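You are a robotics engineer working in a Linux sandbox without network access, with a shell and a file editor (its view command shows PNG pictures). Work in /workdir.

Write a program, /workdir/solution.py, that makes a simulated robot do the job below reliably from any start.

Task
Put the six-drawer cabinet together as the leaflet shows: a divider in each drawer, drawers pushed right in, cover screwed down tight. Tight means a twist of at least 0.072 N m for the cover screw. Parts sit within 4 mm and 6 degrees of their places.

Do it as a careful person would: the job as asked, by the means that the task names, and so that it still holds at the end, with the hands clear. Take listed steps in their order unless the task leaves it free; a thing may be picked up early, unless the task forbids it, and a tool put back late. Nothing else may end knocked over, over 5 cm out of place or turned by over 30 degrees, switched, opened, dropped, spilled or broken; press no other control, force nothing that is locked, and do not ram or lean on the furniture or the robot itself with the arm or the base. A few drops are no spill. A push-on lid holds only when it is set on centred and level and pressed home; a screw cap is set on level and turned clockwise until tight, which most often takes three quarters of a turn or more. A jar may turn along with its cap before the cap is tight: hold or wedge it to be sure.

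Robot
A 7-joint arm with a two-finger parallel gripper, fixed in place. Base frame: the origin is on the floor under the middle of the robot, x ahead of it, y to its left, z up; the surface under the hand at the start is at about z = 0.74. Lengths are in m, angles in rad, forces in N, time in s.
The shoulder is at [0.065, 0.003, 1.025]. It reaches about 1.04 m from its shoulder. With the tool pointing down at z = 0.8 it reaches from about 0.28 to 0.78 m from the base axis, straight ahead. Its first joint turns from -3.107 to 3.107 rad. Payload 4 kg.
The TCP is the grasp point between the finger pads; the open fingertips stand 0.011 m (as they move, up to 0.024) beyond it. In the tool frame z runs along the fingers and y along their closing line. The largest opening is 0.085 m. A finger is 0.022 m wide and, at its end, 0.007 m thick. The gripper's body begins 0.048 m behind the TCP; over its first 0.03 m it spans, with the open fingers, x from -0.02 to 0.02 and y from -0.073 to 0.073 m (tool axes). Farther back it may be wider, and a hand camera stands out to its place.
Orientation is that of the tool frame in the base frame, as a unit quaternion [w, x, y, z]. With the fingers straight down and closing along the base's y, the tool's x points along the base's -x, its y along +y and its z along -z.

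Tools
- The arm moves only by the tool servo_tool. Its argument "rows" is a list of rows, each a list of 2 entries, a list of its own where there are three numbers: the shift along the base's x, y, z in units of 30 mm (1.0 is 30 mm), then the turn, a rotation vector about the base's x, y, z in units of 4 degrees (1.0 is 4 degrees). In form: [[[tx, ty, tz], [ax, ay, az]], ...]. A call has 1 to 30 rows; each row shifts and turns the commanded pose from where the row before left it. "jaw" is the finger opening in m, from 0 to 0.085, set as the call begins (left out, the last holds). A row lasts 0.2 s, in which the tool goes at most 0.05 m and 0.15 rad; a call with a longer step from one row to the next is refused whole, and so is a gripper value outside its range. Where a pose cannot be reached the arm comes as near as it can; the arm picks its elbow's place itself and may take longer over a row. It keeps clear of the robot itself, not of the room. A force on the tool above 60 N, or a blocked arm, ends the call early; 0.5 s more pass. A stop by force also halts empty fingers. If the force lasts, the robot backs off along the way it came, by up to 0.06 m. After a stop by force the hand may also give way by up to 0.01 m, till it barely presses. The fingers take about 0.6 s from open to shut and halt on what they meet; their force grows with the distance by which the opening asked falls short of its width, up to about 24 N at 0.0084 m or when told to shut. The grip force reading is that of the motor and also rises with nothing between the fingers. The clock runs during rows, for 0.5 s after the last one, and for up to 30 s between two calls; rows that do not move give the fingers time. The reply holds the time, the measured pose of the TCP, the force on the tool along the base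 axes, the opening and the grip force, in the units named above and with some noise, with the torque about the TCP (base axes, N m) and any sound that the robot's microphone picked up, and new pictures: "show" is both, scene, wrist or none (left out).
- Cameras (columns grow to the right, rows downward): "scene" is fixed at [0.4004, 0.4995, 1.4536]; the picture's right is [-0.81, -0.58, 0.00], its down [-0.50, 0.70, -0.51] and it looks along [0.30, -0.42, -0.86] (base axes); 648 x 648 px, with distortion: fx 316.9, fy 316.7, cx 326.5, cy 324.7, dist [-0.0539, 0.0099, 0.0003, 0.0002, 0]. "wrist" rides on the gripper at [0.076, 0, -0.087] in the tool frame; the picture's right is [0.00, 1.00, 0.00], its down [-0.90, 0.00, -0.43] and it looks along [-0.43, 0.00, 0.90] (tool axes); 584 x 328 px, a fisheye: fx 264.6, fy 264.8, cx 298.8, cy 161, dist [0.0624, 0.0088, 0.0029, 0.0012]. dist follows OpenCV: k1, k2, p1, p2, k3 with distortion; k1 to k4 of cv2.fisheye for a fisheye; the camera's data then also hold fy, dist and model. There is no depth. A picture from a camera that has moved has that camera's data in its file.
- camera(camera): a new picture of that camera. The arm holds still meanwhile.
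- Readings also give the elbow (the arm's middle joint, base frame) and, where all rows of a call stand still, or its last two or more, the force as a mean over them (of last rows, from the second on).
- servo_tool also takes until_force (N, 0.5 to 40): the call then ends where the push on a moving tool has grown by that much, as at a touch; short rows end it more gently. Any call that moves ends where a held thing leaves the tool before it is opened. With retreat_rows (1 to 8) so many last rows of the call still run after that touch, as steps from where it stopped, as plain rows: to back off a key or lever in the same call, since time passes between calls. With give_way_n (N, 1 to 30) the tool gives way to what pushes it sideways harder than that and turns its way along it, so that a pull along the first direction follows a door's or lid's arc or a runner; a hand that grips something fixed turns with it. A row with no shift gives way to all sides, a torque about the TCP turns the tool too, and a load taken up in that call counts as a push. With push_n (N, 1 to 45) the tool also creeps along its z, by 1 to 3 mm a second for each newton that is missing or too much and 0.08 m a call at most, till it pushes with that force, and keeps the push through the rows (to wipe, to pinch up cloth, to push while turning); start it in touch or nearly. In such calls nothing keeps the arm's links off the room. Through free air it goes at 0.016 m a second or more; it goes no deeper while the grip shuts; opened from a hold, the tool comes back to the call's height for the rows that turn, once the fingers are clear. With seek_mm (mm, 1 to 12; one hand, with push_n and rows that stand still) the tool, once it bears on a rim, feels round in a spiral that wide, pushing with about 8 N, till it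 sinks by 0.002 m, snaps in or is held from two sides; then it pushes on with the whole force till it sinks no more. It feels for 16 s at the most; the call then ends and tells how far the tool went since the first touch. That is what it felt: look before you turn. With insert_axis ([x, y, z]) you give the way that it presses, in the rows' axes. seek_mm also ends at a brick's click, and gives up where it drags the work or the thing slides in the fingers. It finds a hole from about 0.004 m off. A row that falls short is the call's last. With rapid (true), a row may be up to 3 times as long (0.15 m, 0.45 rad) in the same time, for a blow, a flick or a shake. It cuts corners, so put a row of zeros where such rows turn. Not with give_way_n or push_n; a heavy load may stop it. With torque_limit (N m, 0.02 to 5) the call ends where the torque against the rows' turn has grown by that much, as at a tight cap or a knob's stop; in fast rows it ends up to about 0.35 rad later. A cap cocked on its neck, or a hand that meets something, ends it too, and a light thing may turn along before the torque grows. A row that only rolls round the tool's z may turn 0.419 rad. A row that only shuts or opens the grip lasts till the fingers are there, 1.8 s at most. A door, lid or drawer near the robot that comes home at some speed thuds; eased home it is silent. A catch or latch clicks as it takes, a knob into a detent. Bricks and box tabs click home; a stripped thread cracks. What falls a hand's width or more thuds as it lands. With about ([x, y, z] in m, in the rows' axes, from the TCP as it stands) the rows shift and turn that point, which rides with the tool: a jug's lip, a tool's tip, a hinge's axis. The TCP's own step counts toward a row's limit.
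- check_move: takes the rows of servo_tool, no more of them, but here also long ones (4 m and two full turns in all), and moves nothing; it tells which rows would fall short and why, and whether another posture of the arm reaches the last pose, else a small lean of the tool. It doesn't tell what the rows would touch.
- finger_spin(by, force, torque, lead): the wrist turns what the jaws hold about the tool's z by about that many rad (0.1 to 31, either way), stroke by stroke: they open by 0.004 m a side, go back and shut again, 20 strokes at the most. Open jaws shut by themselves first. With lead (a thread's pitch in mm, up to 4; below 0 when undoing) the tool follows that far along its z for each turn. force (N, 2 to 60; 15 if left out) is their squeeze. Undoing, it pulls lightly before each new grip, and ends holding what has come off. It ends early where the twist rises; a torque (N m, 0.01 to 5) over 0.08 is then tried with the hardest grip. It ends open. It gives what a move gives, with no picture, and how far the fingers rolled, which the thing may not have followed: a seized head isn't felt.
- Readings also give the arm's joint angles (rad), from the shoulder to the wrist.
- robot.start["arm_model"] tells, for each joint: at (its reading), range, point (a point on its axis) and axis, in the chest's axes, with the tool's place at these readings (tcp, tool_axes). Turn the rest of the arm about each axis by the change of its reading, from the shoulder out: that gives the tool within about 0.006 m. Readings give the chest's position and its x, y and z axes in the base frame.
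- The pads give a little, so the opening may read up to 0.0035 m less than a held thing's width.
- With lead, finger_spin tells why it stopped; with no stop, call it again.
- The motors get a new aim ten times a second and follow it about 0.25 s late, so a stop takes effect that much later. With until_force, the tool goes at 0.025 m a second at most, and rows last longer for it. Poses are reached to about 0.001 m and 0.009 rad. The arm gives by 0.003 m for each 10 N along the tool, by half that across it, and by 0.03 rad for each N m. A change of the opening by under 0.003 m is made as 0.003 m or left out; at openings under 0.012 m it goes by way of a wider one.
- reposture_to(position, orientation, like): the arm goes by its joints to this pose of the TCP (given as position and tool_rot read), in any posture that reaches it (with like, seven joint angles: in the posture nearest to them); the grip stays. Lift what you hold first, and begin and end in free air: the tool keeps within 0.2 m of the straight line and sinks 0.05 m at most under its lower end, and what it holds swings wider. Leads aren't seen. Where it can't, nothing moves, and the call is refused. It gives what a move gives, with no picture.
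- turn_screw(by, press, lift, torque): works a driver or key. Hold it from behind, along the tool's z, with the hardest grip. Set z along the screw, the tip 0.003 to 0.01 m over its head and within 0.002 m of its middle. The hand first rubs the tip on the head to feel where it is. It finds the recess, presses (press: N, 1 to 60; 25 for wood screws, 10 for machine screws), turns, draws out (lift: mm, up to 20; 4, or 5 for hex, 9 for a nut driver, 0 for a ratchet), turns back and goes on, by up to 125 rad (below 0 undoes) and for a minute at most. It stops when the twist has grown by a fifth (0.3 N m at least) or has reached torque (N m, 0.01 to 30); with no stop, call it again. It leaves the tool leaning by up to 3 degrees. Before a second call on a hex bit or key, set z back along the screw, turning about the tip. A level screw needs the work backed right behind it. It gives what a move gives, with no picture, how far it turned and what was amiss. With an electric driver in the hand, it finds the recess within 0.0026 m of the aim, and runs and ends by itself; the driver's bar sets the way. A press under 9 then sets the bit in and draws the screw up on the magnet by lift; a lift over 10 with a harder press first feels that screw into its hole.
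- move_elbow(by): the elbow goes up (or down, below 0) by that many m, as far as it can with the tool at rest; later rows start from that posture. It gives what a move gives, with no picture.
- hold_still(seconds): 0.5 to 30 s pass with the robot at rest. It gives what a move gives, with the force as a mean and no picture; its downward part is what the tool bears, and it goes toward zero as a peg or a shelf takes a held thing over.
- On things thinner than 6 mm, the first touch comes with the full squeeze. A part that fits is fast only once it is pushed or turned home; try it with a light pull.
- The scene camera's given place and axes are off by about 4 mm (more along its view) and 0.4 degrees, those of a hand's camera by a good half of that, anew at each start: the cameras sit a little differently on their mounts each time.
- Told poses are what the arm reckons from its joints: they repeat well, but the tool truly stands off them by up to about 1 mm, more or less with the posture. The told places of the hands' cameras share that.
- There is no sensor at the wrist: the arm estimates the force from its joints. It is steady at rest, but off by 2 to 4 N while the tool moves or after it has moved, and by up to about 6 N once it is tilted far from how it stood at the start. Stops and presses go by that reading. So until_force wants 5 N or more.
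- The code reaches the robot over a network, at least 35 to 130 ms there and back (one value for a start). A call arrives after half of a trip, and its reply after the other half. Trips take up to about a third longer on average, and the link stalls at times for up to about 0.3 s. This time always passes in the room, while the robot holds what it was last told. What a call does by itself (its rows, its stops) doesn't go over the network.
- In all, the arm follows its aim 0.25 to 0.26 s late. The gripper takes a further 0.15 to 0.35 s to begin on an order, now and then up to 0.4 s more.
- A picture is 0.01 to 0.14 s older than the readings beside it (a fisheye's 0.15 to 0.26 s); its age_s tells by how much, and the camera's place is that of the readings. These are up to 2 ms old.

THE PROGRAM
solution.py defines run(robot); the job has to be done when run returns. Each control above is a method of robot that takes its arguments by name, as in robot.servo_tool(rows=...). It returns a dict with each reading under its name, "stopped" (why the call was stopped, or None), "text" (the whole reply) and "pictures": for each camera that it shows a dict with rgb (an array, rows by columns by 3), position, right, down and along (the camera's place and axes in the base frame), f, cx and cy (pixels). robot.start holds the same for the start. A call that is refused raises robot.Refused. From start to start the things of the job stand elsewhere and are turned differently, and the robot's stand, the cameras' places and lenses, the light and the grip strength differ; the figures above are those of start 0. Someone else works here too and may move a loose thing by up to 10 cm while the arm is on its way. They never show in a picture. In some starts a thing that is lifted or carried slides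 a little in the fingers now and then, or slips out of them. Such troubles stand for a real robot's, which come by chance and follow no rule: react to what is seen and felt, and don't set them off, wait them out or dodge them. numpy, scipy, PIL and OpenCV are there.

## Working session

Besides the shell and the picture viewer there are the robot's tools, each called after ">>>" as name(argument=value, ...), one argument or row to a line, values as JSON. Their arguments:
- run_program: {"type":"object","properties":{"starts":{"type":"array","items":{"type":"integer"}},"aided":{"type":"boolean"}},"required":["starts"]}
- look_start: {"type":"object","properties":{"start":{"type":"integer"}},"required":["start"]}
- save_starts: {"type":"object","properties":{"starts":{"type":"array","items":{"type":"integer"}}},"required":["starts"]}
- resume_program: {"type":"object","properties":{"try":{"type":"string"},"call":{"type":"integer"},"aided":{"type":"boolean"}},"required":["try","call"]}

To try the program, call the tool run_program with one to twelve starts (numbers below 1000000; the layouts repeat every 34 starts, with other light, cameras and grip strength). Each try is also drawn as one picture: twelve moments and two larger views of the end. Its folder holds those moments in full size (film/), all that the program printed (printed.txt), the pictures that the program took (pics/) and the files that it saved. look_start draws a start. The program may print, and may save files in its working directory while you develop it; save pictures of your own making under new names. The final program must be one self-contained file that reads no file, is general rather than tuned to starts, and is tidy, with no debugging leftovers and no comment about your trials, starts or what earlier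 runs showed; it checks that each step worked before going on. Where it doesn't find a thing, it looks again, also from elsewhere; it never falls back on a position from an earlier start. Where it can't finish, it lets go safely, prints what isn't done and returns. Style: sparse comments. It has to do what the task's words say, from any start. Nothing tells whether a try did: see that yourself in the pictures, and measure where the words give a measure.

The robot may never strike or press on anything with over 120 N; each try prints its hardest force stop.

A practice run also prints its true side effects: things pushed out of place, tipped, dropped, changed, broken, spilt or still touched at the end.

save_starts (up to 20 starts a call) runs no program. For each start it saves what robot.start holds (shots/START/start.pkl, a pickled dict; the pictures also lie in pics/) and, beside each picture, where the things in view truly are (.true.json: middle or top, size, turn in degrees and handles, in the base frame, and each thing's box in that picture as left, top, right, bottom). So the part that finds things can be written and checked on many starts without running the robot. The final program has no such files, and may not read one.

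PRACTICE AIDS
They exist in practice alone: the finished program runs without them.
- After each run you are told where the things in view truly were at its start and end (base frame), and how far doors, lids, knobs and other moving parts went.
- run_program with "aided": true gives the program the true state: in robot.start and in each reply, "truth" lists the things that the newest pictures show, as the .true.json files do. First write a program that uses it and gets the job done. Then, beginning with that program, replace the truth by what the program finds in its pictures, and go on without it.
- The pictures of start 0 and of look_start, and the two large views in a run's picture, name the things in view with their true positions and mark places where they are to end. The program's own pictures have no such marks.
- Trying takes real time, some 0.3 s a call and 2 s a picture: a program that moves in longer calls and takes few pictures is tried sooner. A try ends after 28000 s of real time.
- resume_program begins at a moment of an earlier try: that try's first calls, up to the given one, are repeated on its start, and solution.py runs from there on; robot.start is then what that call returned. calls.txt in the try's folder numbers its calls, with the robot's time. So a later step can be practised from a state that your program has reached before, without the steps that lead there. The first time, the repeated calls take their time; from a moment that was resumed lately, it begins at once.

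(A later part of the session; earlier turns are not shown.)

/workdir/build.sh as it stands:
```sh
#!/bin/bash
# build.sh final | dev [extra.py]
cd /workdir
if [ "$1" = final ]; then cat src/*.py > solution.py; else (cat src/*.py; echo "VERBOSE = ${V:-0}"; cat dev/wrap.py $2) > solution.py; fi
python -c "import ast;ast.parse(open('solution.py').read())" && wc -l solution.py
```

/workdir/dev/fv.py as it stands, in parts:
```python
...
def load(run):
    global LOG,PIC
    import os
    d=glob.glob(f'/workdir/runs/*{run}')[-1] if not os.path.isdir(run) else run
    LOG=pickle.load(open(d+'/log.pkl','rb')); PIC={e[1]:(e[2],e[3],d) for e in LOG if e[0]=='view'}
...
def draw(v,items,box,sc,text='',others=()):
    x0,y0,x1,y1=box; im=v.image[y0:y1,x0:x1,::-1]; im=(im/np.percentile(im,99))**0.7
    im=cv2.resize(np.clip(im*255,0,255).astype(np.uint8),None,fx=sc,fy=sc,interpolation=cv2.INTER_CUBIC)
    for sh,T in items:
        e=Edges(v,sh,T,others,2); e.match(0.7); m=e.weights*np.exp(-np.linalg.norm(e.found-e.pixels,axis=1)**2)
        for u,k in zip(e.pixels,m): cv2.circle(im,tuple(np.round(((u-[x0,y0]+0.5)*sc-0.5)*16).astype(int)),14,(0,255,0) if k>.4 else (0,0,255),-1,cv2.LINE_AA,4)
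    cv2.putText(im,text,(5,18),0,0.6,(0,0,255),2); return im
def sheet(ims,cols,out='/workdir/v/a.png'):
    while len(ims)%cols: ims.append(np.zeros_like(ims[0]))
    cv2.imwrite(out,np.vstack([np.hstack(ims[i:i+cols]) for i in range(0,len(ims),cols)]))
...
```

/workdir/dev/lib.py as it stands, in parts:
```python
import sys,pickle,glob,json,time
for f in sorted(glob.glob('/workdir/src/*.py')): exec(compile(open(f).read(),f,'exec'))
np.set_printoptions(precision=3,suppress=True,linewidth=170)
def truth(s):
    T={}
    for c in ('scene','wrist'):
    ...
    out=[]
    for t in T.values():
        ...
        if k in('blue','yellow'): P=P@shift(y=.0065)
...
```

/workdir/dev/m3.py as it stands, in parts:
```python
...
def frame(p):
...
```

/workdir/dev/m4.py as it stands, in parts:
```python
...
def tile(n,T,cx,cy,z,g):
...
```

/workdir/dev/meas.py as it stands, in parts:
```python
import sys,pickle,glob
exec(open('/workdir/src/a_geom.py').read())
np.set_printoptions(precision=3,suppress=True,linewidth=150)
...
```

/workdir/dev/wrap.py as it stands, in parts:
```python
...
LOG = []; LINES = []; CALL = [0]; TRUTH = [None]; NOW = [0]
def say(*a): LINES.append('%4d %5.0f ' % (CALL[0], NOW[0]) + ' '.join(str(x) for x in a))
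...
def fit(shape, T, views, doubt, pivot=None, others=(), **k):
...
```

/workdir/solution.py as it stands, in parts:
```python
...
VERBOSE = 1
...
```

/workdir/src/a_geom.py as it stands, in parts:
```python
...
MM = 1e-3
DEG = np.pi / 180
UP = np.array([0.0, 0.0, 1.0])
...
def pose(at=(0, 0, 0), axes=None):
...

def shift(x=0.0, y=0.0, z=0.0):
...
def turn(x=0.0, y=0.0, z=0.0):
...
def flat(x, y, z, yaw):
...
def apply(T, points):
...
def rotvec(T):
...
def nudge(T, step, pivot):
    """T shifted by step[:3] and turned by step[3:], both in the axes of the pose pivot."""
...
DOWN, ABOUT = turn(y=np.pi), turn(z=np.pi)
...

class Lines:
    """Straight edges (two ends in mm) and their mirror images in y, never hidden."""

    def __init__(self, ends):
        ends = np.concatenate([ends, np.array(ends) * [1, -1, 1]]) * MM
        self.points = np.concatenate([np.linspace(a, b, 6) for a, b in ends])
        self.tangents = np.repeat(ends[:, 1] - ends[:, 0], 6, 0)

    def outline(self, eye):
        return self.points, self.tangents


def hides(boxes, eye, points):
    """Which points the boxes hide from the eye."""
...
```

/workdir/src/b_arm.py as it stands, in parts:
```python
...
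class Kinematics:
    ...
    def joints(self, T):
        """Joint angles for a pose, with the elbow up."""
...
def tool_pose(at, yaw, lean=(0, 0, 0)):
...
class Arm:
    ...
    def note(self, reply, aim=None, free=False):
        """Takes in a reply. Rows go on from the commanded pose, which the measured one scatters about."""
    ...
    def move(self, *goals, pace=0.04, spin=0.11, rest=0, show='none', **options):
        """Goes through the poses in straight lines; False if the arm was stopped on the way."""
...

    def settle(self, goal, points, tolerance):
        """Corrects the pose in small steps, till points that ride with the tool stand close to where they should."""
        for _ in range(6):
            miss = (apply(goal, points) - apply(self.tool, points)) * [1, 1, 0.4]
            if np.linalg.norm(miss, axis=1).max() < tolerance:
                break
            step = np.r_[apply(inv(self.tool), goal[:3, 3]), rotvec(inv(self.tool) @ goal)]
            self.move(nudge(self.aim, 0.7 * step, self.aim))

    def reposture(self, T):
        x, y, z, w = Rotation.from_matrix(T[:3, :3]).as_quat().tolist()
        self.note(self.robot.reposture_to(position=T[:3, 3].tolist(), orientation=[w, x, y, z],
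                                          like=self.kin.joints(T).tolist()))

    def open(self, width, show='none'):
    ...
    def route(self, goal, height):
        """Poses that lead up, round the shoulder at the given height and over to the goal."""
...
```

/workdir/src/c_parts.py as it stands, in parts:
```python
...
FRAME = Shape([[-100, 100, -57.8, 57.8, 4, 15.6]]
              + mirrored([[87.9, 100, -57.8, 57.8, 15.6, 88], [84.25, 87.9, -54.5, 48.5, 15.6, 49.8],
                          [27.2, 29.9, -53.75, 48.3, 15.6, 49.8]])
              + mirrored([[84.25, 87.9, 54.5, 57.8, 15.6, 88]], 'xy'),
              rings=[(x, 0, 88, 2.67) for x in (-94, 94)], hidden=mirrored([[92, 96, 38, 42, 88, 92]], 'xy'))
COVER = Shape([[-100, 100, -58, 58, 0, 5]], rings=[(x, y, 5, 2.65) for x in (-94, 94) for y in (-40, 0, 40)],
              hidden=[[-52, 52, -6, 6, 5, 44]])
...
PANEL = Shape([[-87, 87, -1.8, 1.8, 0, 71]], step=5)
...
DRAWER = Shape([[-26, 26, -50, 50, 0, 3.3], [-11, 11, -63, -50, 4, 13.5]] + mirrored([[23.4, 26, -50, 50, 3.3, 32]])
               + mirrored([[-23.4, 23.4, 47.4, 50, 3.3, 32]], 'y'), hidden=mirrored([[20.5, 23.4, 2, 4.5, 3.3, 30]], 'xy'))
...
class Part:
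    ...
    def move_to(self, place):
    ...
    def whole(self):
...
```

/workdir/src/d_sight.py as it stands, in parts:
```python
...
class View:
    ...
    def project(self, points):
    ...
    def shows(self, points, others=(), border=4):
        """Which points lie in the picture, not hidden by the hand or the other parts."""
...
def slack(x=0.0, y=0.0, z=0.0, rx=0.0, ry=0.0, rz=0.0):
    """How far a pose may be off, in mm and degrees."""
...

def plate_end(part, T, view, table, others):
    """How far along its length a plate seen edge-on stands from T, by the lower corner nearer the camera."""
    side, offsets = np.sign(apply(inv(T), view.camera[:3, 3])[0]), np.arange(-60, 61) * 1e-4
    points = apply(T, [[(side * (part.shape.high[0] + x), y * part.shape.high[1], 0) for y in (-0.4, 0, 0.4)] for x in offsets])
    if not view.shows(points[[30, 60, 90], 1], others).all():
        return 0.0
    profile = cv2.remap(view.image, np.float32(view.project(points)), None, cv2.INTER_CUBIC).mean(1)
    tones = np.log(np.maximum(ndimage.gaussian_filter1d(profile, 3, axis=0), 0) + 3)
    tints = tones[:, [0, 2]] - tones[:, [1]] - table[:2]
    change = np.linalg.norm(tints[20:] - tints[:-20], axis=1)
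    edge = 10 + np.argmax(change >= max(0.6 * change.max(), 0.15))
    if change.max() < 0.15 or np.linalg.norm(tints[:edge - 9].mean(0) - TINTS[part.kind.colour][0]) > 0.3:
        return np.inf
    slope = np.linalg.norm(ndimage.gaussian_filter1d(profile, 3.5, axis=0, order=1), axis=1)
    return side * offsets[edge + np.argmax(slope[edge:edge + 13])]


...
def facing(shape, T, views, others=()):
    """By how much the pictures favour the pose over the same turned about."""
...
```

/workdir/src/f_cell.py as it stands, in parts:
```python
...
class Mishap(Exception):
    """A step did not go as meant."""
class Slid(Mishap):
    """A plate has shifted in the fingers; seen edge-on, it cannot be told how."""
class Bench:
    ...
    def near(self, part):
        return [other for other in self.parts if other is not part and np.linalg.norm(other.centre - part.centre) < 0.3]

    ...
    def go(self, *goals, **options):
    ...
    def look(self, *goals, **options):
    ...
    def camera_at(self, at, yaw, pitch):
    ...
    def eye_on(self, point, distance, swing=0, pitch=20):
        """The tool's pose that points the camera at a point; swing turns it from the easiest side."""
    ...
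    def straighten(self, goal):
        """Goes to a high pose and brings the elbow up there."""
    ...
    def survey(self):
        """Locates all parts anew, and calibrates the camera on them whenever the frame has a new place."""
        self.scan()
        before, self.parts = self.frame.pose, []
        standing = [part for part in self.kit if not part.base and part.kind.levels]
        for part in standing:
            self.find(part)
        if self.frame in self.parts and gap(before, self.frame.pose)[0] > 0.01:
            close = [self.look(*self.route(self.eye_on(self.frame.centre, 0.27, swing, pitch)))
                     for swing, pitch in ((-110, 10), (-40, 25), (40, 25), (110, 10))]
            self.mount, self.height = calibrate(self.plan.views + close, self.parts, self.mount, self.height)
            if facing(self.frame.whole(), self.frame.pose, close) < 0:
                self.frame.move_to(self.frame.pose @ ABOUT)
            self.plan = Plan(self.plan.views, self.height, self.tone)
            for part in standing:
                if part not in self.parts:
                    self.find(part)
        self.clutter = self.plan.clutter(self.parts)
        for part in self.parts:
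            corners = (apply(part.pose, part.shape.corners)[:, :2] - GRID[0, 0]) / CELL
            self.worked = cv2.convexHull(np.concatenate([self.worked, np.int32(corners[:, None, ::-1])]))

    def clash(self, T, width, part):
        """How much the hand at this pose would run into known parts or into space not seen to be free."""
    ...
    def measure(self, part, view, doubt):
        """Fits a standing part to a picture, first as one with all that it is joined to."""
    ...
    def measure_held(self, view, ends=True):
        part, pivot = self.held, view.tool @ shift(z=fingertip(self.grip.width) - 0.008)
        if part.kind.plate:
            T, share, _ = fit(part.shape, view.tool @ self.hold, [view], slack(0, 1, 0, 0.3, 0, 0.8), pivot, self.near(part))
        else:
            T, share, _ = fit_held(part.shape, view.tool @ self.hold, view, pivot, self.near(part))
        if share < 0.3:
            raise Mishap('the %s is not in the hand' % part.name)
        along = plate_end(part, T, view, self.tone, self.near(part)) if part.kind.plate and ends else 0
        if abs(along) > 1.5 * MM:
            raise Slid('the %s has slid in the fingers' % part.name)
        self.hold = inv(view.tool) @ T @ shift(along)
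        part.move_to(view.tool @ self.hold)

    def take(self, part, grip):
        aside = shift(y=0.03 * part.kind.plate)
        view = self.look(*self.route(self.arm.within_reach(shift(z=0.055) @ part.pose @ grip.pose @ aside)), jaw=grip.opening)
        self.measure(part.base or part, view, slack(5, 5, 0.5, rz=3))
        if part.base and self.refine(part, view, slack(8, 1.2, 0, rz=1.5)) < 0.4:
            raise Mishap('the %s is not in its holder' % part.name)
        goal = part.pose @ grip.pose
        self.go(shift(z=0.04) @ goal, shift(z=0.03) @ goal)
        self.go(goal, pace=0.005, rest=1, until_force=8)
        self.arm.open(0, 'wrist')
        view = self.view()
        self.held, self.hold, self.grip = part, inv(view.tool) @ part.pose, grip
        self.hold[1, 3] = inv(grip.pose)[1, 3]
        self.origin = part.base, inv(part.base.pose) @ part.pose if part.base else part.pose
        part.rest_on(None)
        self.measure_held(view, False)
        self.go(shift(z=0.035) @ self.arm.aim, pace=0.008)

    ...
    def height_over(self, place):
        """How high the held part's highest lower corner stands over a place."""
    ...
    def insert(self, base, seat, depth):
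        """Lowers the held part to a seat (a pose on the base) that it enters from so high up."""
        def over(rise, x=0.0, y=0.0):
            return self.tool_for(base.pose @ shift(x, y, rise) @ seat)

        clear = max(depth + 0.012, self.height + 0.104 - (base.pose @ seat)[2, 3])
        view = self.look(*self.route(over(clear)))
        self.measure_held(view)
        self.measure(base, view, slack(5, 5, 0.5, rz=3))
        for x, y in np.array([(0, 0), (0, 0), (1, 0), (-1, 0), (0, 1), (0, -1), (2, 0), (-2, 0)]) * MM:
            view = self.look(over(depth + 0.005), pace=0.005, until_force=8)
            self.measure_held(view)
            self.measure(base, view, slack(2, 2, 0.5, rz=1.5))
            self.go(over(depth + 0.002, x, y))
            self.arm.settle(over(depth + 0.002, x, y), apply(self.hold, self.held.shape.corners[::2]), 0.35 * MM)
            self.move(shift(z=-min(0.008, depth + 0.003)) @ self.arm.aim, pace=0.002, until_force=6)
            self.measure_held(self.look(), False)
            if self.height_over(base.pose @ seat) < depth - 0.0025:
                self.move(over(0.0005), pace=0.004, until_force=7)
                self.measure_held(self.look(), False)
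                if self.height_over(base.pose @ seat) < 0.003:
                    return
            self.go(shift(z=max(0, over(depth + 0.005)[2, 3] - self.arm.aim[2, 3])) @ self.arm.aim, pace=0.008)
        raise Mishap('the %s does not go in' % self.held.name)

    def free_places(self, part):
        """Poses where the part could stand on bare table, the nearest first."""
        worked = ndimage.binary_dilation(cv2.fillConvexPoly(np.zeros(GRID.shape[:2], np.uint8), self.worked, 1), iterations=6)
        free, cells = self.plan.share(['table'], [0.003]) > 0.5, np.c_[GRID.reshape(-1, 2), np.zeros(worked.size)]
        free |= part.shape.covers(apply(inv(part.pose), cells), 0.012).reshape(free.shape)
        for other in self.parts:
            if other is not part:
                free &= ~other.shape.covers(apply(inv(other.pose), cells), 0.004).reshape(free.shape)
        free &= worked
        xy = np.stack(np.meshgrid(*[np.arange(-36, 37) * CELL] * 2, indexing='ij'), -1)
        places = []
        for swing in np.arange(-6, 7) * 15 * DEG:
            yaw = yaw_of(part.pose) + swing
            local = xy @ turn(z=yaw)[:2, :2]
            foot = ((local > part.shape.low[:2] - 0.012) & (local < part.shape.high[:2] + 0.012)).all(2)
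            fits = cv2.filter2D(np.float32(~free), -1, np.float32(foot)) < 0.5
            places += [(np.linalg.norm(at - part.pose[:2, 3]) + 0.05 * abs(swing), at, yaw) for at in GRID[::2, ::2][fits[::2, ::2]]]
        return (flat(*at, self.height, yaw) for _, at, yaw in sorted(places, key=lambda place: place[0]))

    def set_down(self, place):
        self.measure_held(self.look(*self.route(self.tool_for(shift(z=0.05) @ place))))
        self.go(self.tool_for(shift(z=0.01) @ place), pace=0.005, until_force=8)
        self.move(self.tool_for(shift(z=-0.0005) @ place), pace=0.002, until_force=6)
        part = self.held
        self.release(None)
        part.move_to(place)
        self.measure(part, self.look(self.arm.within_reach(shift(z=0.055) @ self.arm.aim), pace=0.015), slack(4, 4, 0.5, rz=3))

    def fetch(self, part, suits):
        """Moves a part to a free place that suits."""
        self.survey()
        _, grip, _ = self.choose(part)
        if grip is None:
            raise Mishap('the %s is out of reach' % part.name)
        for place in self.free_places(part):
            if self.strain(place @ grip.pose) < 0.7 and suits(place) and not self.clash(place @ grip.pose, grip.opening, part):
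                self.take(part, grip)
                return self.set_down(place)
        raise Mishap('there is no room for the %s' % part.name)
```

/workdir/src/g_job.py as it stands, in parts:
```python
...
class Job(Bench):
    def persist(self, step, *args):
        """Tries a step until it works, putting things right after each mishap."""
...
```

View /workdir/v/a.png

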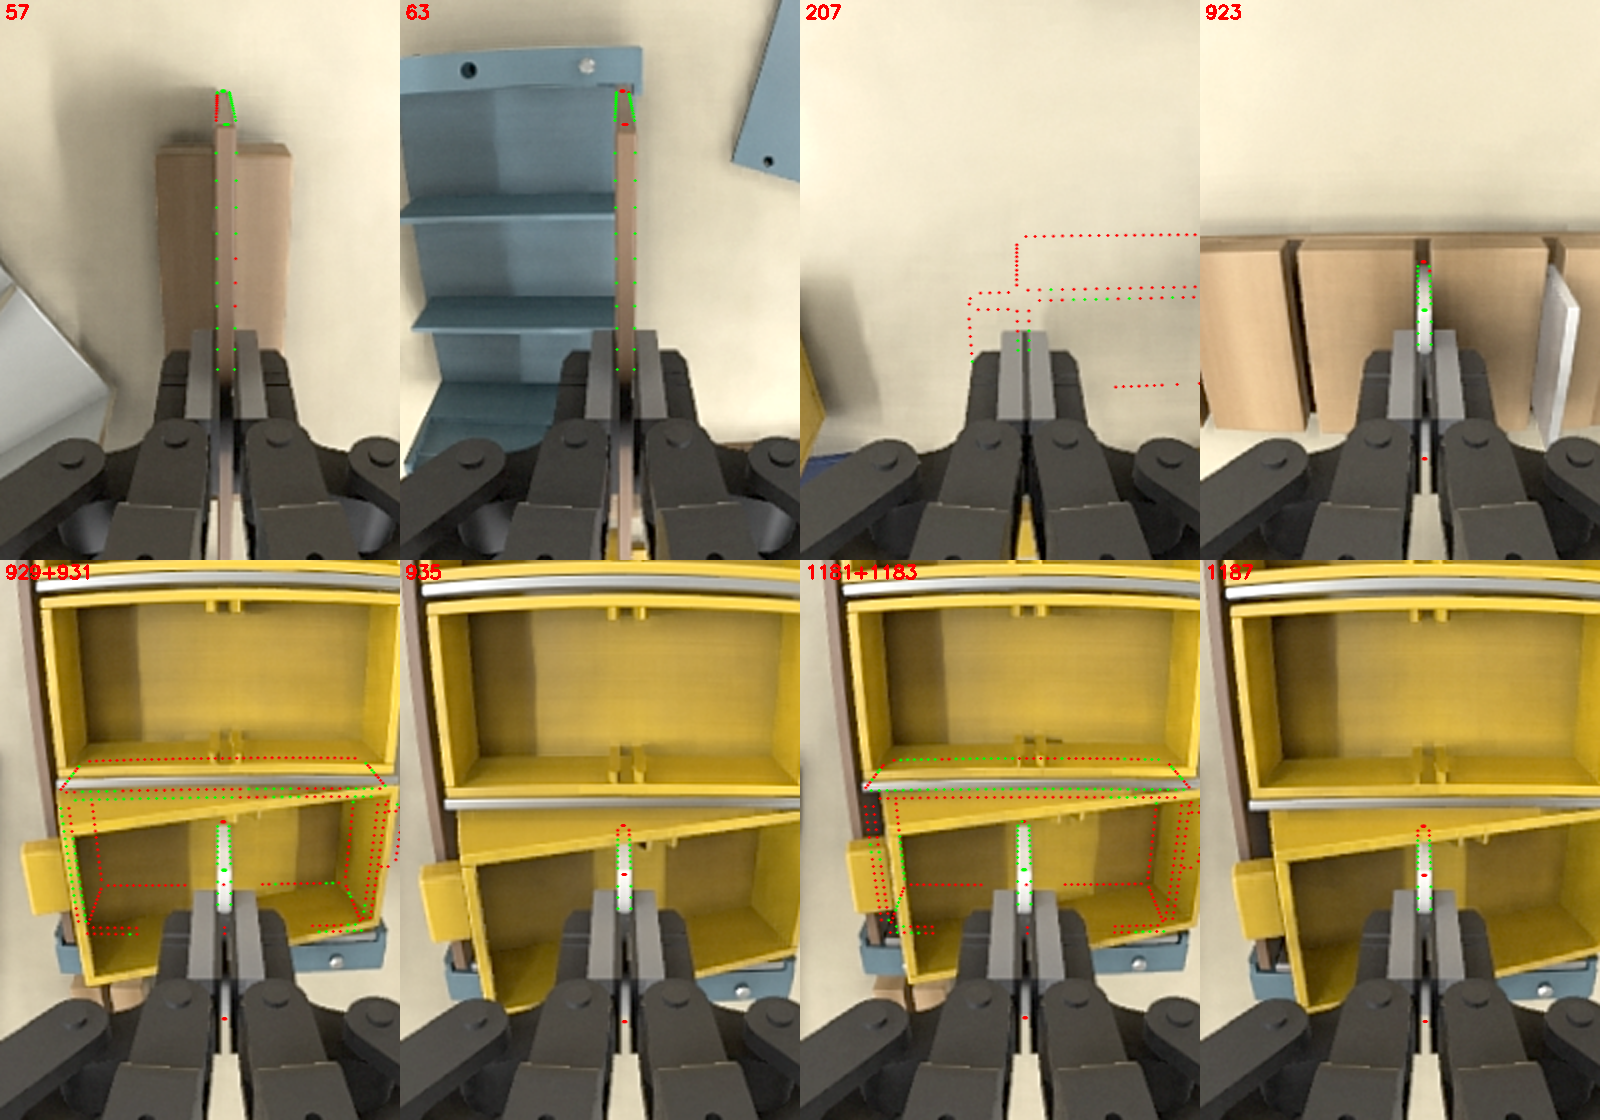

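```bash
cd /workdir; cat > dev/m5.py <<'E'
def MAIN(robot):
    J=Job(robot); A=J.arm; global VERBOSE; VERBOSE=0
    J.straighten(J.camera_at(np.array([.5,-.2,1.14]),np.pi,20))
    def err(G): return np.r_[(A.tool-G)[:3,3]*1e3,rotvec(A.tool@inv(G))/DEG]
    def rows(*Ts,**k):
        R=[[((B[:3,3]-A_[:3,3])/.03).tolist(),(rotvec(B@inv(A_))/(4*DEG)).tolist()] for A_,B in zip(Ts,Ts[1:])]
        A.note(robot.servo_tool(rows=R,**k),Ts[-1])
    for at,yaw in (((.55,.05,.95),2.0),((.45,-.15,.95),3.5),((.62,.1,.93),4.5)):
        G=tool_pose(at,yaw); A.move(G,rest=2); say('pose',err(G).round(1))
        for name in ('direct','diag','diag2','dither'):
            C=A.aim=nudge(A.aim,np.zeros(6),A.aim); out=[]
            for i in range(6):
                e=err(G); N=pose(C[:3,3]-e[:3]*1e-3,turn(*-e[3:]*DEG)[:3,:3]@C[:3,:3])
                off=lambda s: pose(N[:3,3]+s*np.array([.002,.002,.003]),turn(*s*np.array([.7,.7,1.4])*DEG)[:3,:3]@N[:3,:3])
                if name=='direct': rows(C,N)
                if name=='diag': rows(C,off(1),off(1),N)
                if name=='diag2': rows(C,off(1),off(1),off(.6),off(.3),off(.1),N,N)
                if name=='dither': rows(C,off(.5),off(-.4),off(.3),off(-.2),off(.1),N)
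                C=N; e=err(G); out.append('%.2f/%.1f/%.2f'%(np.hypot(*e[:2]),abs(e[2]),np.linalg.norm(e[3:])))
            say(name,*out)
        C=A.aim; out=[]; P=A.tool
        for i in range(10):
            N=shift(y=.0002)@C; rows(C,N); C=N; out.append('%.1f'%((A.tool-P)[1,3]*1e3))
        for i in range(10):
            N=shift(y=-.0002)@C; rows(C,N); C=N; out.append('%.1f'%((A.tool-P)[1,3]*1e3))
        say('y',*out); out=[]; P=A.tool
        for i in range(16):
            N=shift(x=.0002 if i<8 else -.0002)@C; rows(C,N); C=N; out.append('%.1f,%.1f'%((A.tool-P)[0,3]*1e3,(A.tool-P)[2,3]*1e3))
        say('x',*out)
E
./build.sh dev dev/m5.py
```

```text
1240 solution.py
```

>>> run_program(
  starts=[0],
  aided=true,
)

```text
start 0: the program ran to its end; ended at 213 s after 184 calls; force stops 0; side effects: none; picture: runs/012_start0/film.png
truly, at the start (base frame, m): cabinet frame middle [0.574, 0.001, 0.786], turned -119.0 degrees; cabinet back panel middle [0.552, -0.225, 0.78], turned -92.0 degrees; cabinet shelf middle [0.641, -0.222, 0.758], turned -89.0 degrees; blue plastic drawer middle [0.432, 0.274, 0.756], turned -82.0 degrees; white divider middle [0.461, 0.172, 0.758], turned -86.0 degrees; blue plastic drawer middle [0.498, 0.492, 0.756], turned 124.0 degrees; white divider middle [0.494, 0.175, 0.758], turned -86.0 degrees; blue plastic drawer middle [0.632, 0.348, 0.756], turned -98.0 degrees; white divider middle [0.528, 0.177, 0.758], turned -86.0 degrees; yellow plastic drawer middle [0.456, 0.377, 0.756], turned -81.0 degrees; white divider middle [0.562, 0.179, 0.758], turned -86.0 degrees; yellow plastic drawer middle [0.602, 0.269, 0.756], turned -88.0 degrees; white divider middle [0.596, 0.182, 0.758], turned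 -86.0 degrees; yellow plastic drawer middle [0.668, 0.521, 0.756], turned 130.0 degrees; white divider middle [0.63, 0.184, 0.758], turned -86.0 degrees; cabinet cover middle [0.439, -0.235, 0.762], turned -90.0 degrees
truly, at the end (base frame, m): cabinet frame middle [0.574, 0.001, 0.786], turned -119.0 degrees; cabinet back panel middle [0.552, -0.225, 0.78], turned -92.0 degrees; cabinet shelf middle [0.641, -0.222, 0.758], turned -89.0 degrees; blue plastic drawer middle [0.432, 0.274, 0.756], turned -82.0 degrees; white divider middle [0.461, 0.172, 0.758], turned -86.0 degrees; blue plastic drawer middle [0.498, 0.492, 0.756], turned 124.0 degrees; white divider middle [0.494, 0.175, 0.758], turned -86.0 degrees; blue plastic drawer middle [0.632, 0.348, 0.756], turned -98.0 degrees; white divider middle [0.528, 0.177, 0.758], turned -86.0 degrees; yellow plastic drawer middle [0.456, 0.377, 0.756], turned -81.0 degrees; white divider middle [0.562, 0.179, 0.758], turned -86.0 degrees; yellow plastic drawer middle [0.602, 0.269, 0.756], turned -88.0 degrees; white divider middle [0.596, 0.182, 0.758], turned -86.0 degrees; yellow plastic drawer middle [0.668, 0.521, 0.756], turned 130.0 degrees; white divider middle [0.63, 0.184, 0.758], turned -86.0 degrees; cabinet cover middle [0.439, -0.235, 0.762], turned -90.0 degrees
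```

```bash
cd /workdir; cut -c12-200 runs/012_start0/log.txt
```

```text
pose [ 0.   0.8  0.2 -0.1  0.1 -0. ]
direct 0.81/0.5/0.11 0.54/0.6/0.11 0.58/0.2/0.41 0.85/0.5/0.46 0.50/0.7/0.13 0.70/1.0/0.22
diag 0.45/0.9/0.16 0.50/0.0/0.44 0.20/0.2/0.27 0.22/0.4/0.30 0.32/0.1/0.23 0.67/0.2/0.36
diag2 0.92/0.1/0.28 0.32/0.2/0.27 0.14/0.3/0.24 0.50/0.3/0.40 0.22/0.5/0.47 0.32/0.2/0.63
dither 0.32/0.6/0.40 0.58/0.3/0.10 0.45/0.7/0.15 0.50/0.3/0.10 0.54/0.4/0.11 0.36/0.2/0.20
y 0.0 0.9 0.8 0.8 0.8 0.8 1.5 1.5 2.1 2.1 2.1 2.1 2.1 1.2 1.3 1.3 1.0 1.0 1.0 0.0
x 0.0,0.0 0.0,0.0 0.0,0.0 0.0,0.0 0.8,-0.2 0.7,-0.2 0.7,-0.2 1.6,-0.1 1.5,-0.1 1.5,0.0 0.8,-0.3 0.9,-0.2 0.9,-0.3 -0.1,0.2 0.0,0.1 0.0,0.1
pose [ 0.2 -0.7  0.2  0.1  0.1  0.1]
direct 0.72/0.1/0.18 1.33/0.2/0.18 0.82/0.3/0.53 0.40/0.1/0.18 0.89/0.0/0.14 1.03/0.0/0.62
diag 0.95/0.5/0.37 0.40/0.6/0.27 0.32/0.1/0.44 0.45/0.1/0.29 0.51/0.2/0.35 0.54/0.2/0.50
diag2 0.81/0.3/0.62 0.73/0.3/0.35 0.36/0.2/0.35 0.28/0.0/0.30 0.50/0.1/0.43 0.20/0.2/0.33
dither 0.36/0.4/0.36 0.78/0.2/0.27 0.22/0.0/0.34 0.58/0.4/0.34 0.64/0.2/0.41 0.64/0.4/0.30
y -0.1 -0.1 -0.1 -0.1 -0.1 0.8 0.8 1.3 1.2 1.3 1.2 1.3 1.2 1.2 0.5 0.6 -0.2 -0.1 -0.1 -0.1
x 0.0,0.0 0.0,0.0 0.0,0.0 0.6,-0.1 0.6,-0.1 1.7,0.0 1.6,-0.1 1.6,-0.1 1.6,-0.1 1.6,-0.1 1.7,-0.1 0.9,-0.3 0.8,0.0 0.8,-0.1 0.1,-0.4 0.2,-0.4
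pose [ 0.5  0.2  0.  -0.2  0.  -0.2]
direct 0.73/0.1/0.29 0.20/0.1/0.43 0.54/0.7/0.23 1.20/0.7/0.26 0.50/0.2/0.34 0.36/0.0/0.31
diag 0.54/0.3/0.65 0.40/0.4/0.23 1.04/0.0/0.37 0.51/0.1/0.60 0.30/0.2/0.45 0.36/0.0/0.18
diag2 0.30/0.2/0.54 0.45/0.1/0.48 0.28/0.2/0.35 0.86/0.7/0.31 0.54/0.4/0.22 0.58/0.4/0.29
dither 0.22/0.1/0.54 0.40/0.2/0.01 0.14/0.2/0.18 0.64/0.1/0.12 0.57/0.5/0.40 0.50/0.3/0.45
y 0.0 0.0 0.0 0.7 0.6 0.6 0.6 0.6 1.4 2.3 2.2 1.2 1.3 0.5 0.6 0.6 0.6 -0.1 0.0 0.0
x 0.0,0.0 0.0,0.0 0.0,0.0 0.0,0.0 0.2,0.2 0.1,0.0 1.3,0.0 1.3,0.0 1.3,0.1 1.3,0.1 0.5,0.1 0.7,-0.1 0.7,-0.1 0.7,-0.1 -0.9,-0.3 -0.9,-0.2
cpu 1
```

```bash
cd /workdir; python - <<'E'
p='src/b_arm.py'; s=open(p).read()
a=s.index('    def settle'); b=s.index('    def reposture')
s=s[:a]+'''    def settle(self, goal, points, tolerance):
        """The joints move in small jumps: eases the pose on till points that ride with the tool stand near their aims."""
        for _ in range(10):
            if np.linalg.norm((apply(goal, points) - apply(self.tool, points))[:, :2], axis=1).max() < tolerance:
                break
            step = np.r_[apply(inv(self.tool), goal[:3, 3]), rotvec(inv(self.tool) @ goal)]
            self.move(nudge(self.aim, 0.3 * step, self.aim))

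'''+s[b:]
open(p,'w').write(s)
p='src/d_sight.py'; s=open(p).read()
s=s.replace("def plate_end(part, T, view, table, others):","def plate_end(part, T, view, table):").replace('''    if not view.shows(points[[30, 60, 90], 1], others).all():
        return 0.0
''','')
open(p,'w').write(s)
p='src/f_cell.py'; s=open(p).read()
s=s.replace('''        along = plate_end(part, T, view, self.tone, self.near(part)) if part.kind.plate and ends else 0
        if abs(along) > 1.5 * MM:
            raise Slid('the %s has slid in the fingers' % part.name)
        self.hold = inv(view.tool) @ T @ shift(along)
        part.move_to(view.tool @ self.hold)
''','''        if part.kind.plate and ends and abs(plate_end(part, T, view, self.tone)) > 2 * MM:
            raise Slid('the %s has slid in the fingers' % part.name)
        self.hold = inv(view.tool) @ T
        part.move_to(T)
''')
s=s.replace('''            raise Mishap('the %s is not in its holder' % part.name)
''','''            raise Mishap('the %s is not in its holder' % part.name)
        if not part.kind.even and facing(part.shape, part.pose, [view], self.near(part)) < -0.1:
            part.move_to(part.pose @ ABOUT)
            raise Slid('the %s faces the other way' % part.name)
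''')
a=s.index('        clear = max(depth'); b=s.index('    def free_places')
s=s[:a]+'''        part = self.held
        clear = max(depth + 0.035, self.height + 0.104 - (base.pose @ seat)[2, 3])
        for attempt, (x, y) in enumerate(np.array([(0, 0), (0, 0), (1, 0), (-1, 0), (0, 0.7), (0, -0.7)]) * MM):
            if part.shape is COVER:
                # The cover hides the frame unless it is turned across it.
                across = min((over(clear) @ turn(z=side * np.pi / 2) for side in (-1, 1)), key=lambda T: abs(self.arm.kin.joints(T)[6]))
                view = self.look(*([] if attempt else self.route(across)), across)
            else:
                view = self.look(*([] if attempt else self.route(over(clear))), over(clear))
            self.measure_held(view)
            self.measure(base, view, slack(5, 5, 0.5, rz=3))
            view = self.look(over(clear), over(depth + 0.005), pace=0.01, until_force=8)
            self.measure_held(view, part.shape is PANEL)
            if part.shape is not COVER:
                self.measure(base, view, slack(2, 2, 0.5, rz=1.5))
            self.go(over(depth + 0.0025, x, y))
            self.arm.settle(over(depth + 0.0025, x, y), apply(self.hold, part.shape.corners[::2]), 0.55 * MM)
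            self.move(shift(z=-min(0.0085, depth + 0.004)) @ self.arm.aim, pace=0.002, until_force=6)
            self.measure_held(self.look(), part.shape is PANEL)
            if self.height_over(base.pose @ seat) < depth - 0.0025:
                self.move(over(0.0005), pace=0.004, until_force=7)
                self.measure_held(self.look(), False)
                if self.height_over(base.pose @ seat) < 0.003:
                    return
            self.go(shift(z=max(0, over(depth + 0.005)[2, 3] - self.arm.aim[2, 3])) @ self.arm.aim, pace=0.008)
        raise Mishap('the %s does not go in' % part.name)

'''+s[b:]
s=s.replace('''            if facing(self.frame.whole(), self.frame.pose, close) < 0:
                self.frame.move_to(self.frame.pose @ ABOUT)
''','''            for part in self.parts:
                if part.shape in (FRAME, DRAWER) and not part.base:
                    if facing(part.whole(), part.pose, close + self.plan.views * (part is not self.frame), self.near(part)) < 0:
                        part.move_to(part.pose @ ABOUT)
''')
s=s.replace('''        return [other for other in self.parts if other is not part and np.linalg.norm(other.centre - part.centre) < 0.3]''','''        return [other for other in self.parts if other is not part and np.linalg.norm(other.centre - part.centre) < 0.3]''')
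open(p,'w').write(s)
E
cat > dev/m6.py <<'E'
def MAIN(robot):
    J=Job(robot); J.survey()
    J.persist(J.install,'cover',J.frame,shift(z=0.088),0.004)
    V=[]
    for p,name in (((0.753,0.197,0.743),'lie'),((0.673,0.169,0.76),'stand')):
        for d,sw,pi in ((.2,0,25),(.14,-35,25),(.14,35,25),(.15,80,5)):
            v=J.look(*J.route(J.eye_on(np.array(p),d,sw,pi)),jaw=.05); LOG.append(('cam',v.call,v.camera)); say(name,v.call)
    pickle.dump(dict(mount=J.mount,height=J.height,tone=J.tone,poses=[(p.name,p.pose) for p in J.parts]),open('state.pkl','wb'))
E
V=1 ./build.sh dev dev/m6.py
```

```text
1227 solution.py
```

>>> run_program(
  starts=[0],
  aided=true,
)

```text
start 0: the program ran to its end; ended at 144 s after 48 calls; force stops 0; side effects: none; picture: runs/013_start0/film.png
truly, at the start (base frame, m): cabinet frame middle [0.574, 0.001, 0.786], turned -119.0 degrees; cabinet back panel middle [0.552, -0.225, 0.78], turned -92.0 degrees; cabinet shelf middle [0.641, -0.222, 0.758], turned -89.0 degrees; blue plastic drawer middle [0.432, 0.274, 0.756], turned -82.0 degrees; white divider middle [0.461, 0.172, 0.758], turned -86.0 degrees; blue plastic drawer middle [0.498, 0.492, 0.756], turned 124.0 degrees; white divider middle [0.494, 0.175, 0.758], turned -86.0 degrees; blue plastic drawer middle [0.632, 0.348, 0.756], turned -98.0 degrees; white divider middle [0.528, 0.177, 0.758], turned -86.0 degrees; yellow plastic drawer middle [0.456, 0.377, 0.756], turned -81.0 degrees; white divider middle [0.562, 0.179, 0.758], turned -86.0 degrees; yellow plastic drawer middle [0.602, 0.269, 0.756], turned -88.0 degrees; white divider middle [0.596, 0.182, 0.758], turned -86.0 degrees; yellow plastic drawer middle [0.668, 0.521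, 0.756], turned 130.0 degrees; white divider middle [0.63, 0.184, 0.758], turned -86.0 degrees; cabinet cover middle [0.439, -0.235, 0.762], turned -90.0 degrees
truly, at the end (base frame, m): cabinet frame middle [0.574, 0.001, 0.786], turned -119.0 degrees; cabinet back panel middle [0.552, -0.225, 0.78], turned -92.0 degrees; cabinet shelf middle [0.641, -0.222, 0.758], turned -89.0 degrees; blue plastic drawer middle [0.432, 0.274, 0.756], turned -82.0 degrees; white divider middle [0.461, 0.172, 0.758], turned -86.0 degrees; blue plastic drawer middle [0.498, 0.492, 0.756], turned 124.0 degrees; white divider middle [0.494, 0.175, 0.758], turned -86.0 degrees; blue plastic drawer middle [0.632, 0.348, 0.756], turned -98.0 degrees; white divider middle [0.528, 0.177, 0.758], turned -86.0 degrees; yellow plastic drawer middle [0.456, 0.377, 0.756], turned -81.0 degrees; white divider middle [0.562, 0.179, 0.758], turned -86.0 degrees; yellow plastic drawer middle [0.602, 0.269, 0.756], turned -88.0 degrees; white divider middle [0.596, 0.182, 0.758], turned -86.0 degrees; yellow plastic drawer middle [0.668, 0.521, 0.756], turned 130.0 degrees; white divider middle [0.63, 0.184, 0.758], turned -86.0 degrees; cabinet cover middle [0.574, 0.001, 0.848], turned 61.0 degrees
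```

```bash
cd /workdir; awk '$1>=15' runs/013_start0/log.txt | grep -v found | cut -c1-125 | head -70
```

```text
  15    54    mv err (0.6 0.5 0.4 | 0.1 0.3 0.0) z197.4 F [-0.4, 1.2, 1.8] w85.1 q-0.9 1.5
  15    54 calibrate (2.3 -0.1 0.7 | -0.1 -0.1 0.2) 0.7406
  15    54    facing FRAME 0.47
  15    54    facing DRAWER 0.52
  15    54    facing DRAWER 0.49
  15    54    facing DRAWER 0.51
  15    54    facing DRAWER 0.53
  15    54    facing DRAWER 0.59
  15    54    facing DRAWER 0.08
  15    54 install cover frame  
  15    54 take cover lean0 w12
  17    71    mv err (-0.7 0.2 0.2 | -0.1 -0.1 0.0) z105.9 F [1.7, 0.4, -0.8] w27.5 q-0.0 -1.0
  17    71    fit 49 COVER (-0.7 -0.4 1.2 | -0.0 0.0 -0.1) 0.89/215
  18    72    mv err (-0.4 0.1 -0.1 | -0.1 -0.1 0.3) z81.9 F [1.4, 1.0, 1.4] w27.5 q-0.0 -1.0
  19    74    mv err (-0.4 0.1 -0.6 | -0.0 0.0 -0.2) z51.4 F [1.0, 0.4, 0.4] w27.5 q-0.0 -1.0
  20    76    HELD 57 COVER (-0.2 0.2 -0.4 | -0.4 0.0 0.0) 0.93/124
  21    77    mv err (-0.0 0.4 -0.3 | -0.0 0.0 -0.2) z86.7 F [0.5, -1.0, -1.4] w12.2 q-0.0 -1.0
  21    77 insert frame  
  22    82    mv err (0.0 -0.2 -0.4 | -0.0 0.0 -0.3) z177.4 F [-0.1, 0.5, -1.6] w12.2 q-0.3 -0.7
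  22    82    HELD 63 COVER (-0.1 -0.0 -0.1 | -0.0 -0.1 0.1) 0.92/124
  22    82    fit 64 FRAME (0.5 0.1 0.5 | 0.0 0.0 -0.0) 0.87/308
  23    88    mv err (0.0 0.5 -0.3 | -0.2 -0.1 -0.1) z147.9 F [0.9, 1.0, -1.1] w12.2 q-0.7 0.7
  23    88    HELD 68 COVER (0.1 -0.1 0.2 | -0.1 0.1 -0.0) 0.85/123
  24    88    mv err (-0.0 0.6 -1.0 | -0.1 -0.3 -0.1) z144.9 F [1.0, 0.9, -1.3] w12.2 q-0.7 0.7
  34    97    settle 0.65 -> 0.56 in 10
  35    98    mv err (-0.0 -0.2 0.6 | 0.1 0.1 0.1) z138.5 F [0.6, -0.5, 1.2] w12.2 q-0.7 0.7
  36   100    HELD 96 COVER (-0.1 0.0 -0.0 | -0.1 -0.0 0.1) 0.85/124
  37   100    mv err (-0.1 -0.3 0.1 | -0.0 0.1 0.1) z140.0 F [-0.2, -1.0, -1.0] w12.2 q-0.7 0.7
  38   102    HELD 102 COVER (-0.0 -0.0 -0.0 | -0.0 -0.0 0.0) 0.88/124
  38   102 release frame
  40   105    mv err (0.3 0.4 0.1 | 0.2 -0.3 -0.0) z190.0 F [0.3, -0.2, 1.1] w24.0 q-0.7 0.7
  40   105    fit 108 whole17 (-0.3 0.1 -0.8 | 0.0 0.0 -0.0) 0.89/229
  40   105    fit 109 FRAME (-0.0 -0.0 0.0 | -0.0 0.0 0.0) 0.00/0
  40   105    fit 110 COVER (-0.0 0.0 -0.0 | 0.0 0.0 0.0) 0.89/229
  40   105   =>  cover (-0.0 0.0 88.0 | 0.0 0.0 0.0)
  41   109    mv err (0.3 -0.3 0.1 | 0.1 -0.1 0.3) z90.3 F [-0.7, -0.6, 0.9] w49.9 q-0.4 -0.3
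  41   109 lie 41
  42   113    mv err (-0.1 0.2 -0.1 | -0.1 -0.0 -0.0) z30.7 F [1.7, 0.6, -0.5] w49.9 q-0.1 -1.2
  42   113 lie 42
  43   119    mv err (0.0 0.1 -0.5 | -0.1 -0.1 -0.1) z30.3 F [-1.2, 0.2, -0.2] w49.9 q-0.6 0.5
  43   119 lie 43
  44   124    mv err (0.4 -0.1 0.1 | 0.1 -0.3 0.0) z41.9 F [0.8, 0.6, -0.1] w49.9 q-0.7 1.3
  44   124 lie 44
  45   130    mv err (0.1 -0.1 0.3 | -0.1 0.0 0.1) z107.5 F [0.6, -0.9, -0.1] w49.9 q-0.3 -0.4
  45   130 stand 45
  46   134    mv err (0.2 0.1 1.1 | 0.0 0.1 -0.0) z48.9 F [1.1, 0.8, 3.3] w49.9 q-0.0 -1.3
  46   134 stand 46
  47   139    mv err (-0.1 0.4 0.7 | -0.0 0.1 -0.2) z48.5 F [1.1, -1.1, -0.8] w49.9 q-0.6 0.4
  47   139 stand 47
  48   144    mv err (-0.4 0.2 -0.6 | 0.2 0.1 0.0) z58.2 F [0.5, 0.3, 0.0] w49.9 q-0.8 1.1
  48   144 stand 48
  48   144 cpu 17
```

```bash
cd /workdir; cat > dev/q5.py <<'E'
exec(open('/workdir/dev/fv.py').read())
load('013_start0'); ims=[]
for e in LOG:
    if e[0]=='cam':
        v=view(e[1],e[2]); p=np.array((0.753,0.197,0.743) if e[1]<45 else (0.673,0.169,0.757)); u=v.project(p).round().astype(int)
        ims.append(draw(v,[],(u[0]-32,u[1]-32,u[0]+32,u[1]+32),6,'%d %.2f'%(e[1],np.linalg.norm(v.camera[:3,3]-p))))
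sheet(ims,4)
E
python dev/q5.py
```

```text
(no output)
```

View /workdir/v/a.png

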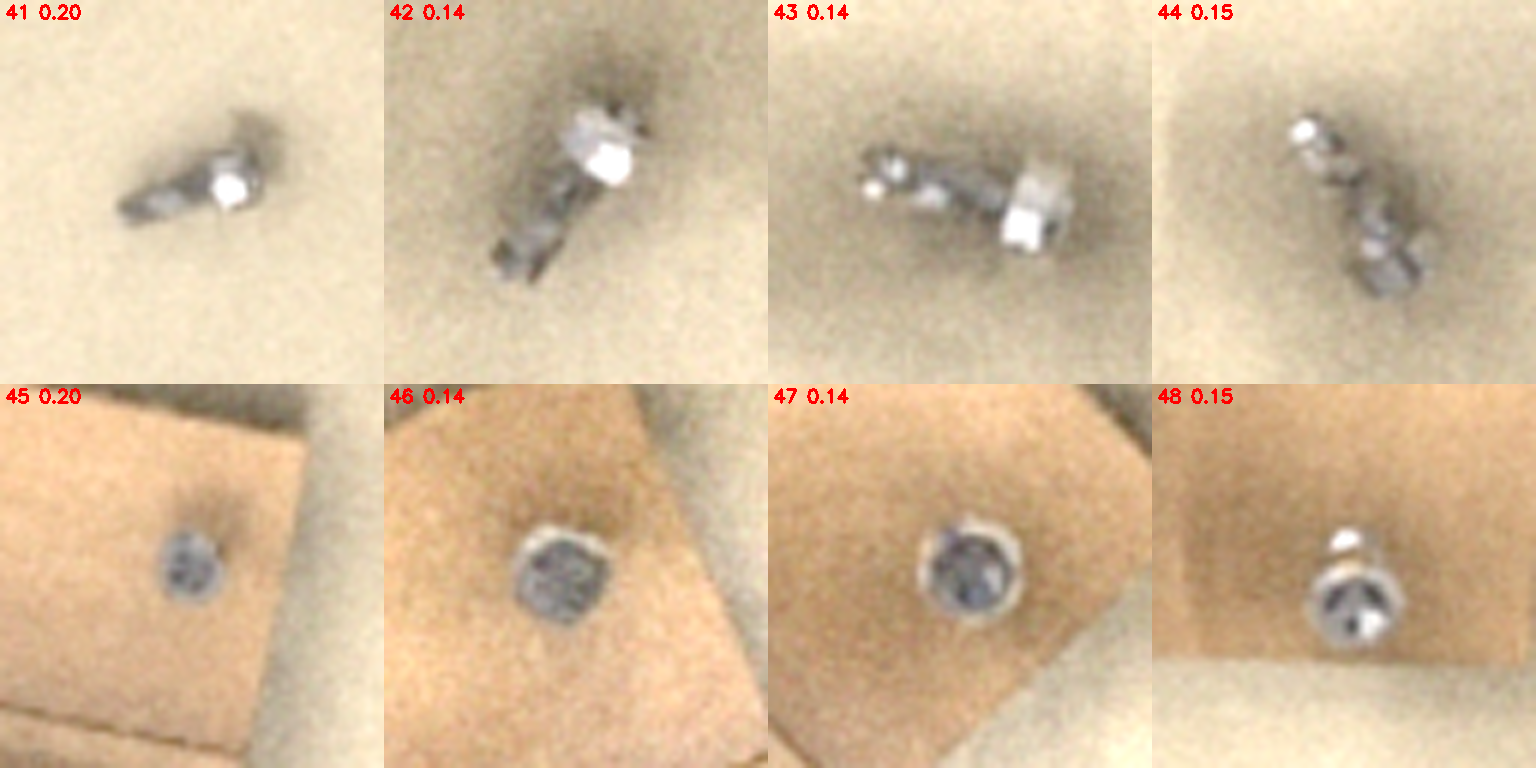

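```bash
cd /workdir; python - <<'E'
import pickle
seen=set()
for run in ('013_start0','011_start1','010_start2'):
  for e in pickle.load(open(f'/workdir/runs/{run}/log.pkl','rb')):
    if e[0]=='truth':
        for t in (e[2] if isinstance(e[2],list) else e[2].get('things',[])):
            k=(t['name'],tuple(t.get('size',())) if 'screw' in t['name'] else 0)
            if k not in seen and len(seen)<40: seen.add(k); print(run[-1],e[1],{a:b for a,b in t.items() if a not in('box','boxes','seen_by','in')} if 'cover screw' in t['name'] else (t['name'],t.get('size'),t.get('centre')))
E
```

```text
0 1 ('cabinet frame', [0.2, 0.116, 0.092], [0.574, 0.001, 0.786])
0 1 ('cabinet back panel', [0.174, 0.004, 0.071], [0.552, -0.225, 0.78])
0 1 ('cabinet shelf', [0.174, 0.102, 0.037], [0.641, -0.222, 0.758])
0 1 ('blue plastic drawer', [0.052, 0.113, 0.032], [0.432, 0.274, 0.756])
0 1 ('white divider', [0.045, 0.003, 0.027], [0.461, 0.172, 0.758])
0 1 ('yellow plastic drawer', [0.052, 0.113, 0.032], [0.456, 0.377, 0.756])
0 1 ('cabinet cover', [0.2, 0.116, 0.044], [0.439, -0.235, 0.762])
```

```bash
cd /workdir; python - <<'E'
p='src/a_geom.py'; s=open(p).read()
s=s.replace('''class Lines:''','''class Turned(Shape):
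    """Cylinders (radius, z0, z1 in mm) about the z axis."""

    def __init__(self, cylinders):
        super().__init__([[-0.8 * r, 0.8 * r, -0.8 * r, 0.8 * r, z0, z1] for r, z0, z1 in cylinders])
        self.cylinders = np.array(cylinders) * MM

    def outline(self, eye):
        t = np.arctan2(eye[1], eye[0]) + np.arange(24) * np.pi / 12
        out, along = np.c_[np.cos(t), np.sin(t), 0 * t], np.c_[-np.sin(t), np.cos(t), 0 * t]
        points, tangents = [], []
        for radius, z0, z1 in self.cylinders:
            for z, faced in ((z0, eye[2] < z0), (z1, eye[2] > z1)):
                rim = np.flatnonzero((out @ eye > 0) != faced)[::1 + (radius < 3 * MM)]
                points.append(radius * out[rim] + z * UP)
                tangents.append(radius * along[rim])
            for side in out[[6, 18]]:
                points.append(radius * side + np.arange(z0 + MM, z1 - MM / 2, MM)[:, None] * UP)
                tangents.append(np.tile((z1 - z0) * UP, (len(points[-1]), 1)))
        points, tangents = np.concatenate(points), np.concatenate(tangents)
        seen = ~hides(self.boxes, eye, points) & ~hides(self.boxes, 2 * points.mean(0) - eye, points)
        return points[seen], tangents[seen]


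class Lines:''')
open(p,'w').write(s)
E
cat > dev/q6.py <<'E'
exec(open('/workdir/dev/fv.py').read())
load('013_start0'); V=[view(e[1],e[2]) for e in LOG if e[0]=='cam']; H=.7406
def mk(R,t,r,L): return Turned([(r,0,L),(R,L,L+t)])
def lie(p,x,y,yaw):
    R,t,r,L=p; tilt=np.arcsin((R-r)/L); return flat(x,y,H+r*MM,yaw)@turn(y=np.pi/2-tilt)
p=np.array([4.15,4,2.1,15])
best=max((fit(mk(*p),lie(p,.753-.009*np.cos(a),.197-.009*np.sin(a),a),V[:4],slack(4,4,0,rz=12),flat(.753,.197,H,0)) for a in np.arange(18)*20*DEG),key=lambda r:r[1]); T=best[0]; print(best[1:],apply(T,[0,0,.0095]),T[:3,2])
S=fit(mk(*p),flat(.673,.169,H+.005,0),V[4:],slack(3,3,4)); print(S[1:],S[0][:3,3]); S=S[0]
def sc(p): return fit(mk(*p),T,V[:4],slack(1,1,1,rz=3,rx=3,ry=3),flat(.753,.197,H,0))[1]
b=sc(p)
for st in (1,.5,.25):
    for k in (3,1,0,2):
        for d in (-st,st):
            while True:
                q=p.copy(); q[k]+=d*(.4 if k in(0,2) else 1); s=sc(q)
                if s>b+.003: b,p=s,q
                else: break
T=fit(mk(*p),T,V[:4],slack(1,1,1,rz=3,rx=3,ry=3),flat(.753,.197,H,0))[0]; S=fit(mk(*p),S,V[4:],slack(3,3,4)); print(p,b,T[:3,3],T[:3,2],S[1:],S[0][:3,3]); ims=[]
for i,v in enumerate(V):
    P=T if i<4 else S[0]; u=v.project(apply(P,[0,0,.01])).round().astype(int); ims.append(draw(v,[(mk(*p),P)],(u[0]-28,u[1]-28,u[0]+28,u[1]+28),6))
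sheet(ims,4)
E
python dev/q6.py
```

```text
(np.float64(0.48369338046083665), np.float64(208.78097436460806)) [0.753 0.198 0.744] [ 0.56  -0.817  0.137]
(np.float64(0.5987459842726681), np.float64(103.96626271170635)) [0.674 0.17  0.744]
[ 4.15  4.    2.1  13.5 ] 0.5499549690489953 [0.748 0.205 0.743] [ 0.568 -0.812  0.137] (np.float64(0.57271313149897), np.float64(99.25145542248109)) [0.674 0.17  0.745]
```

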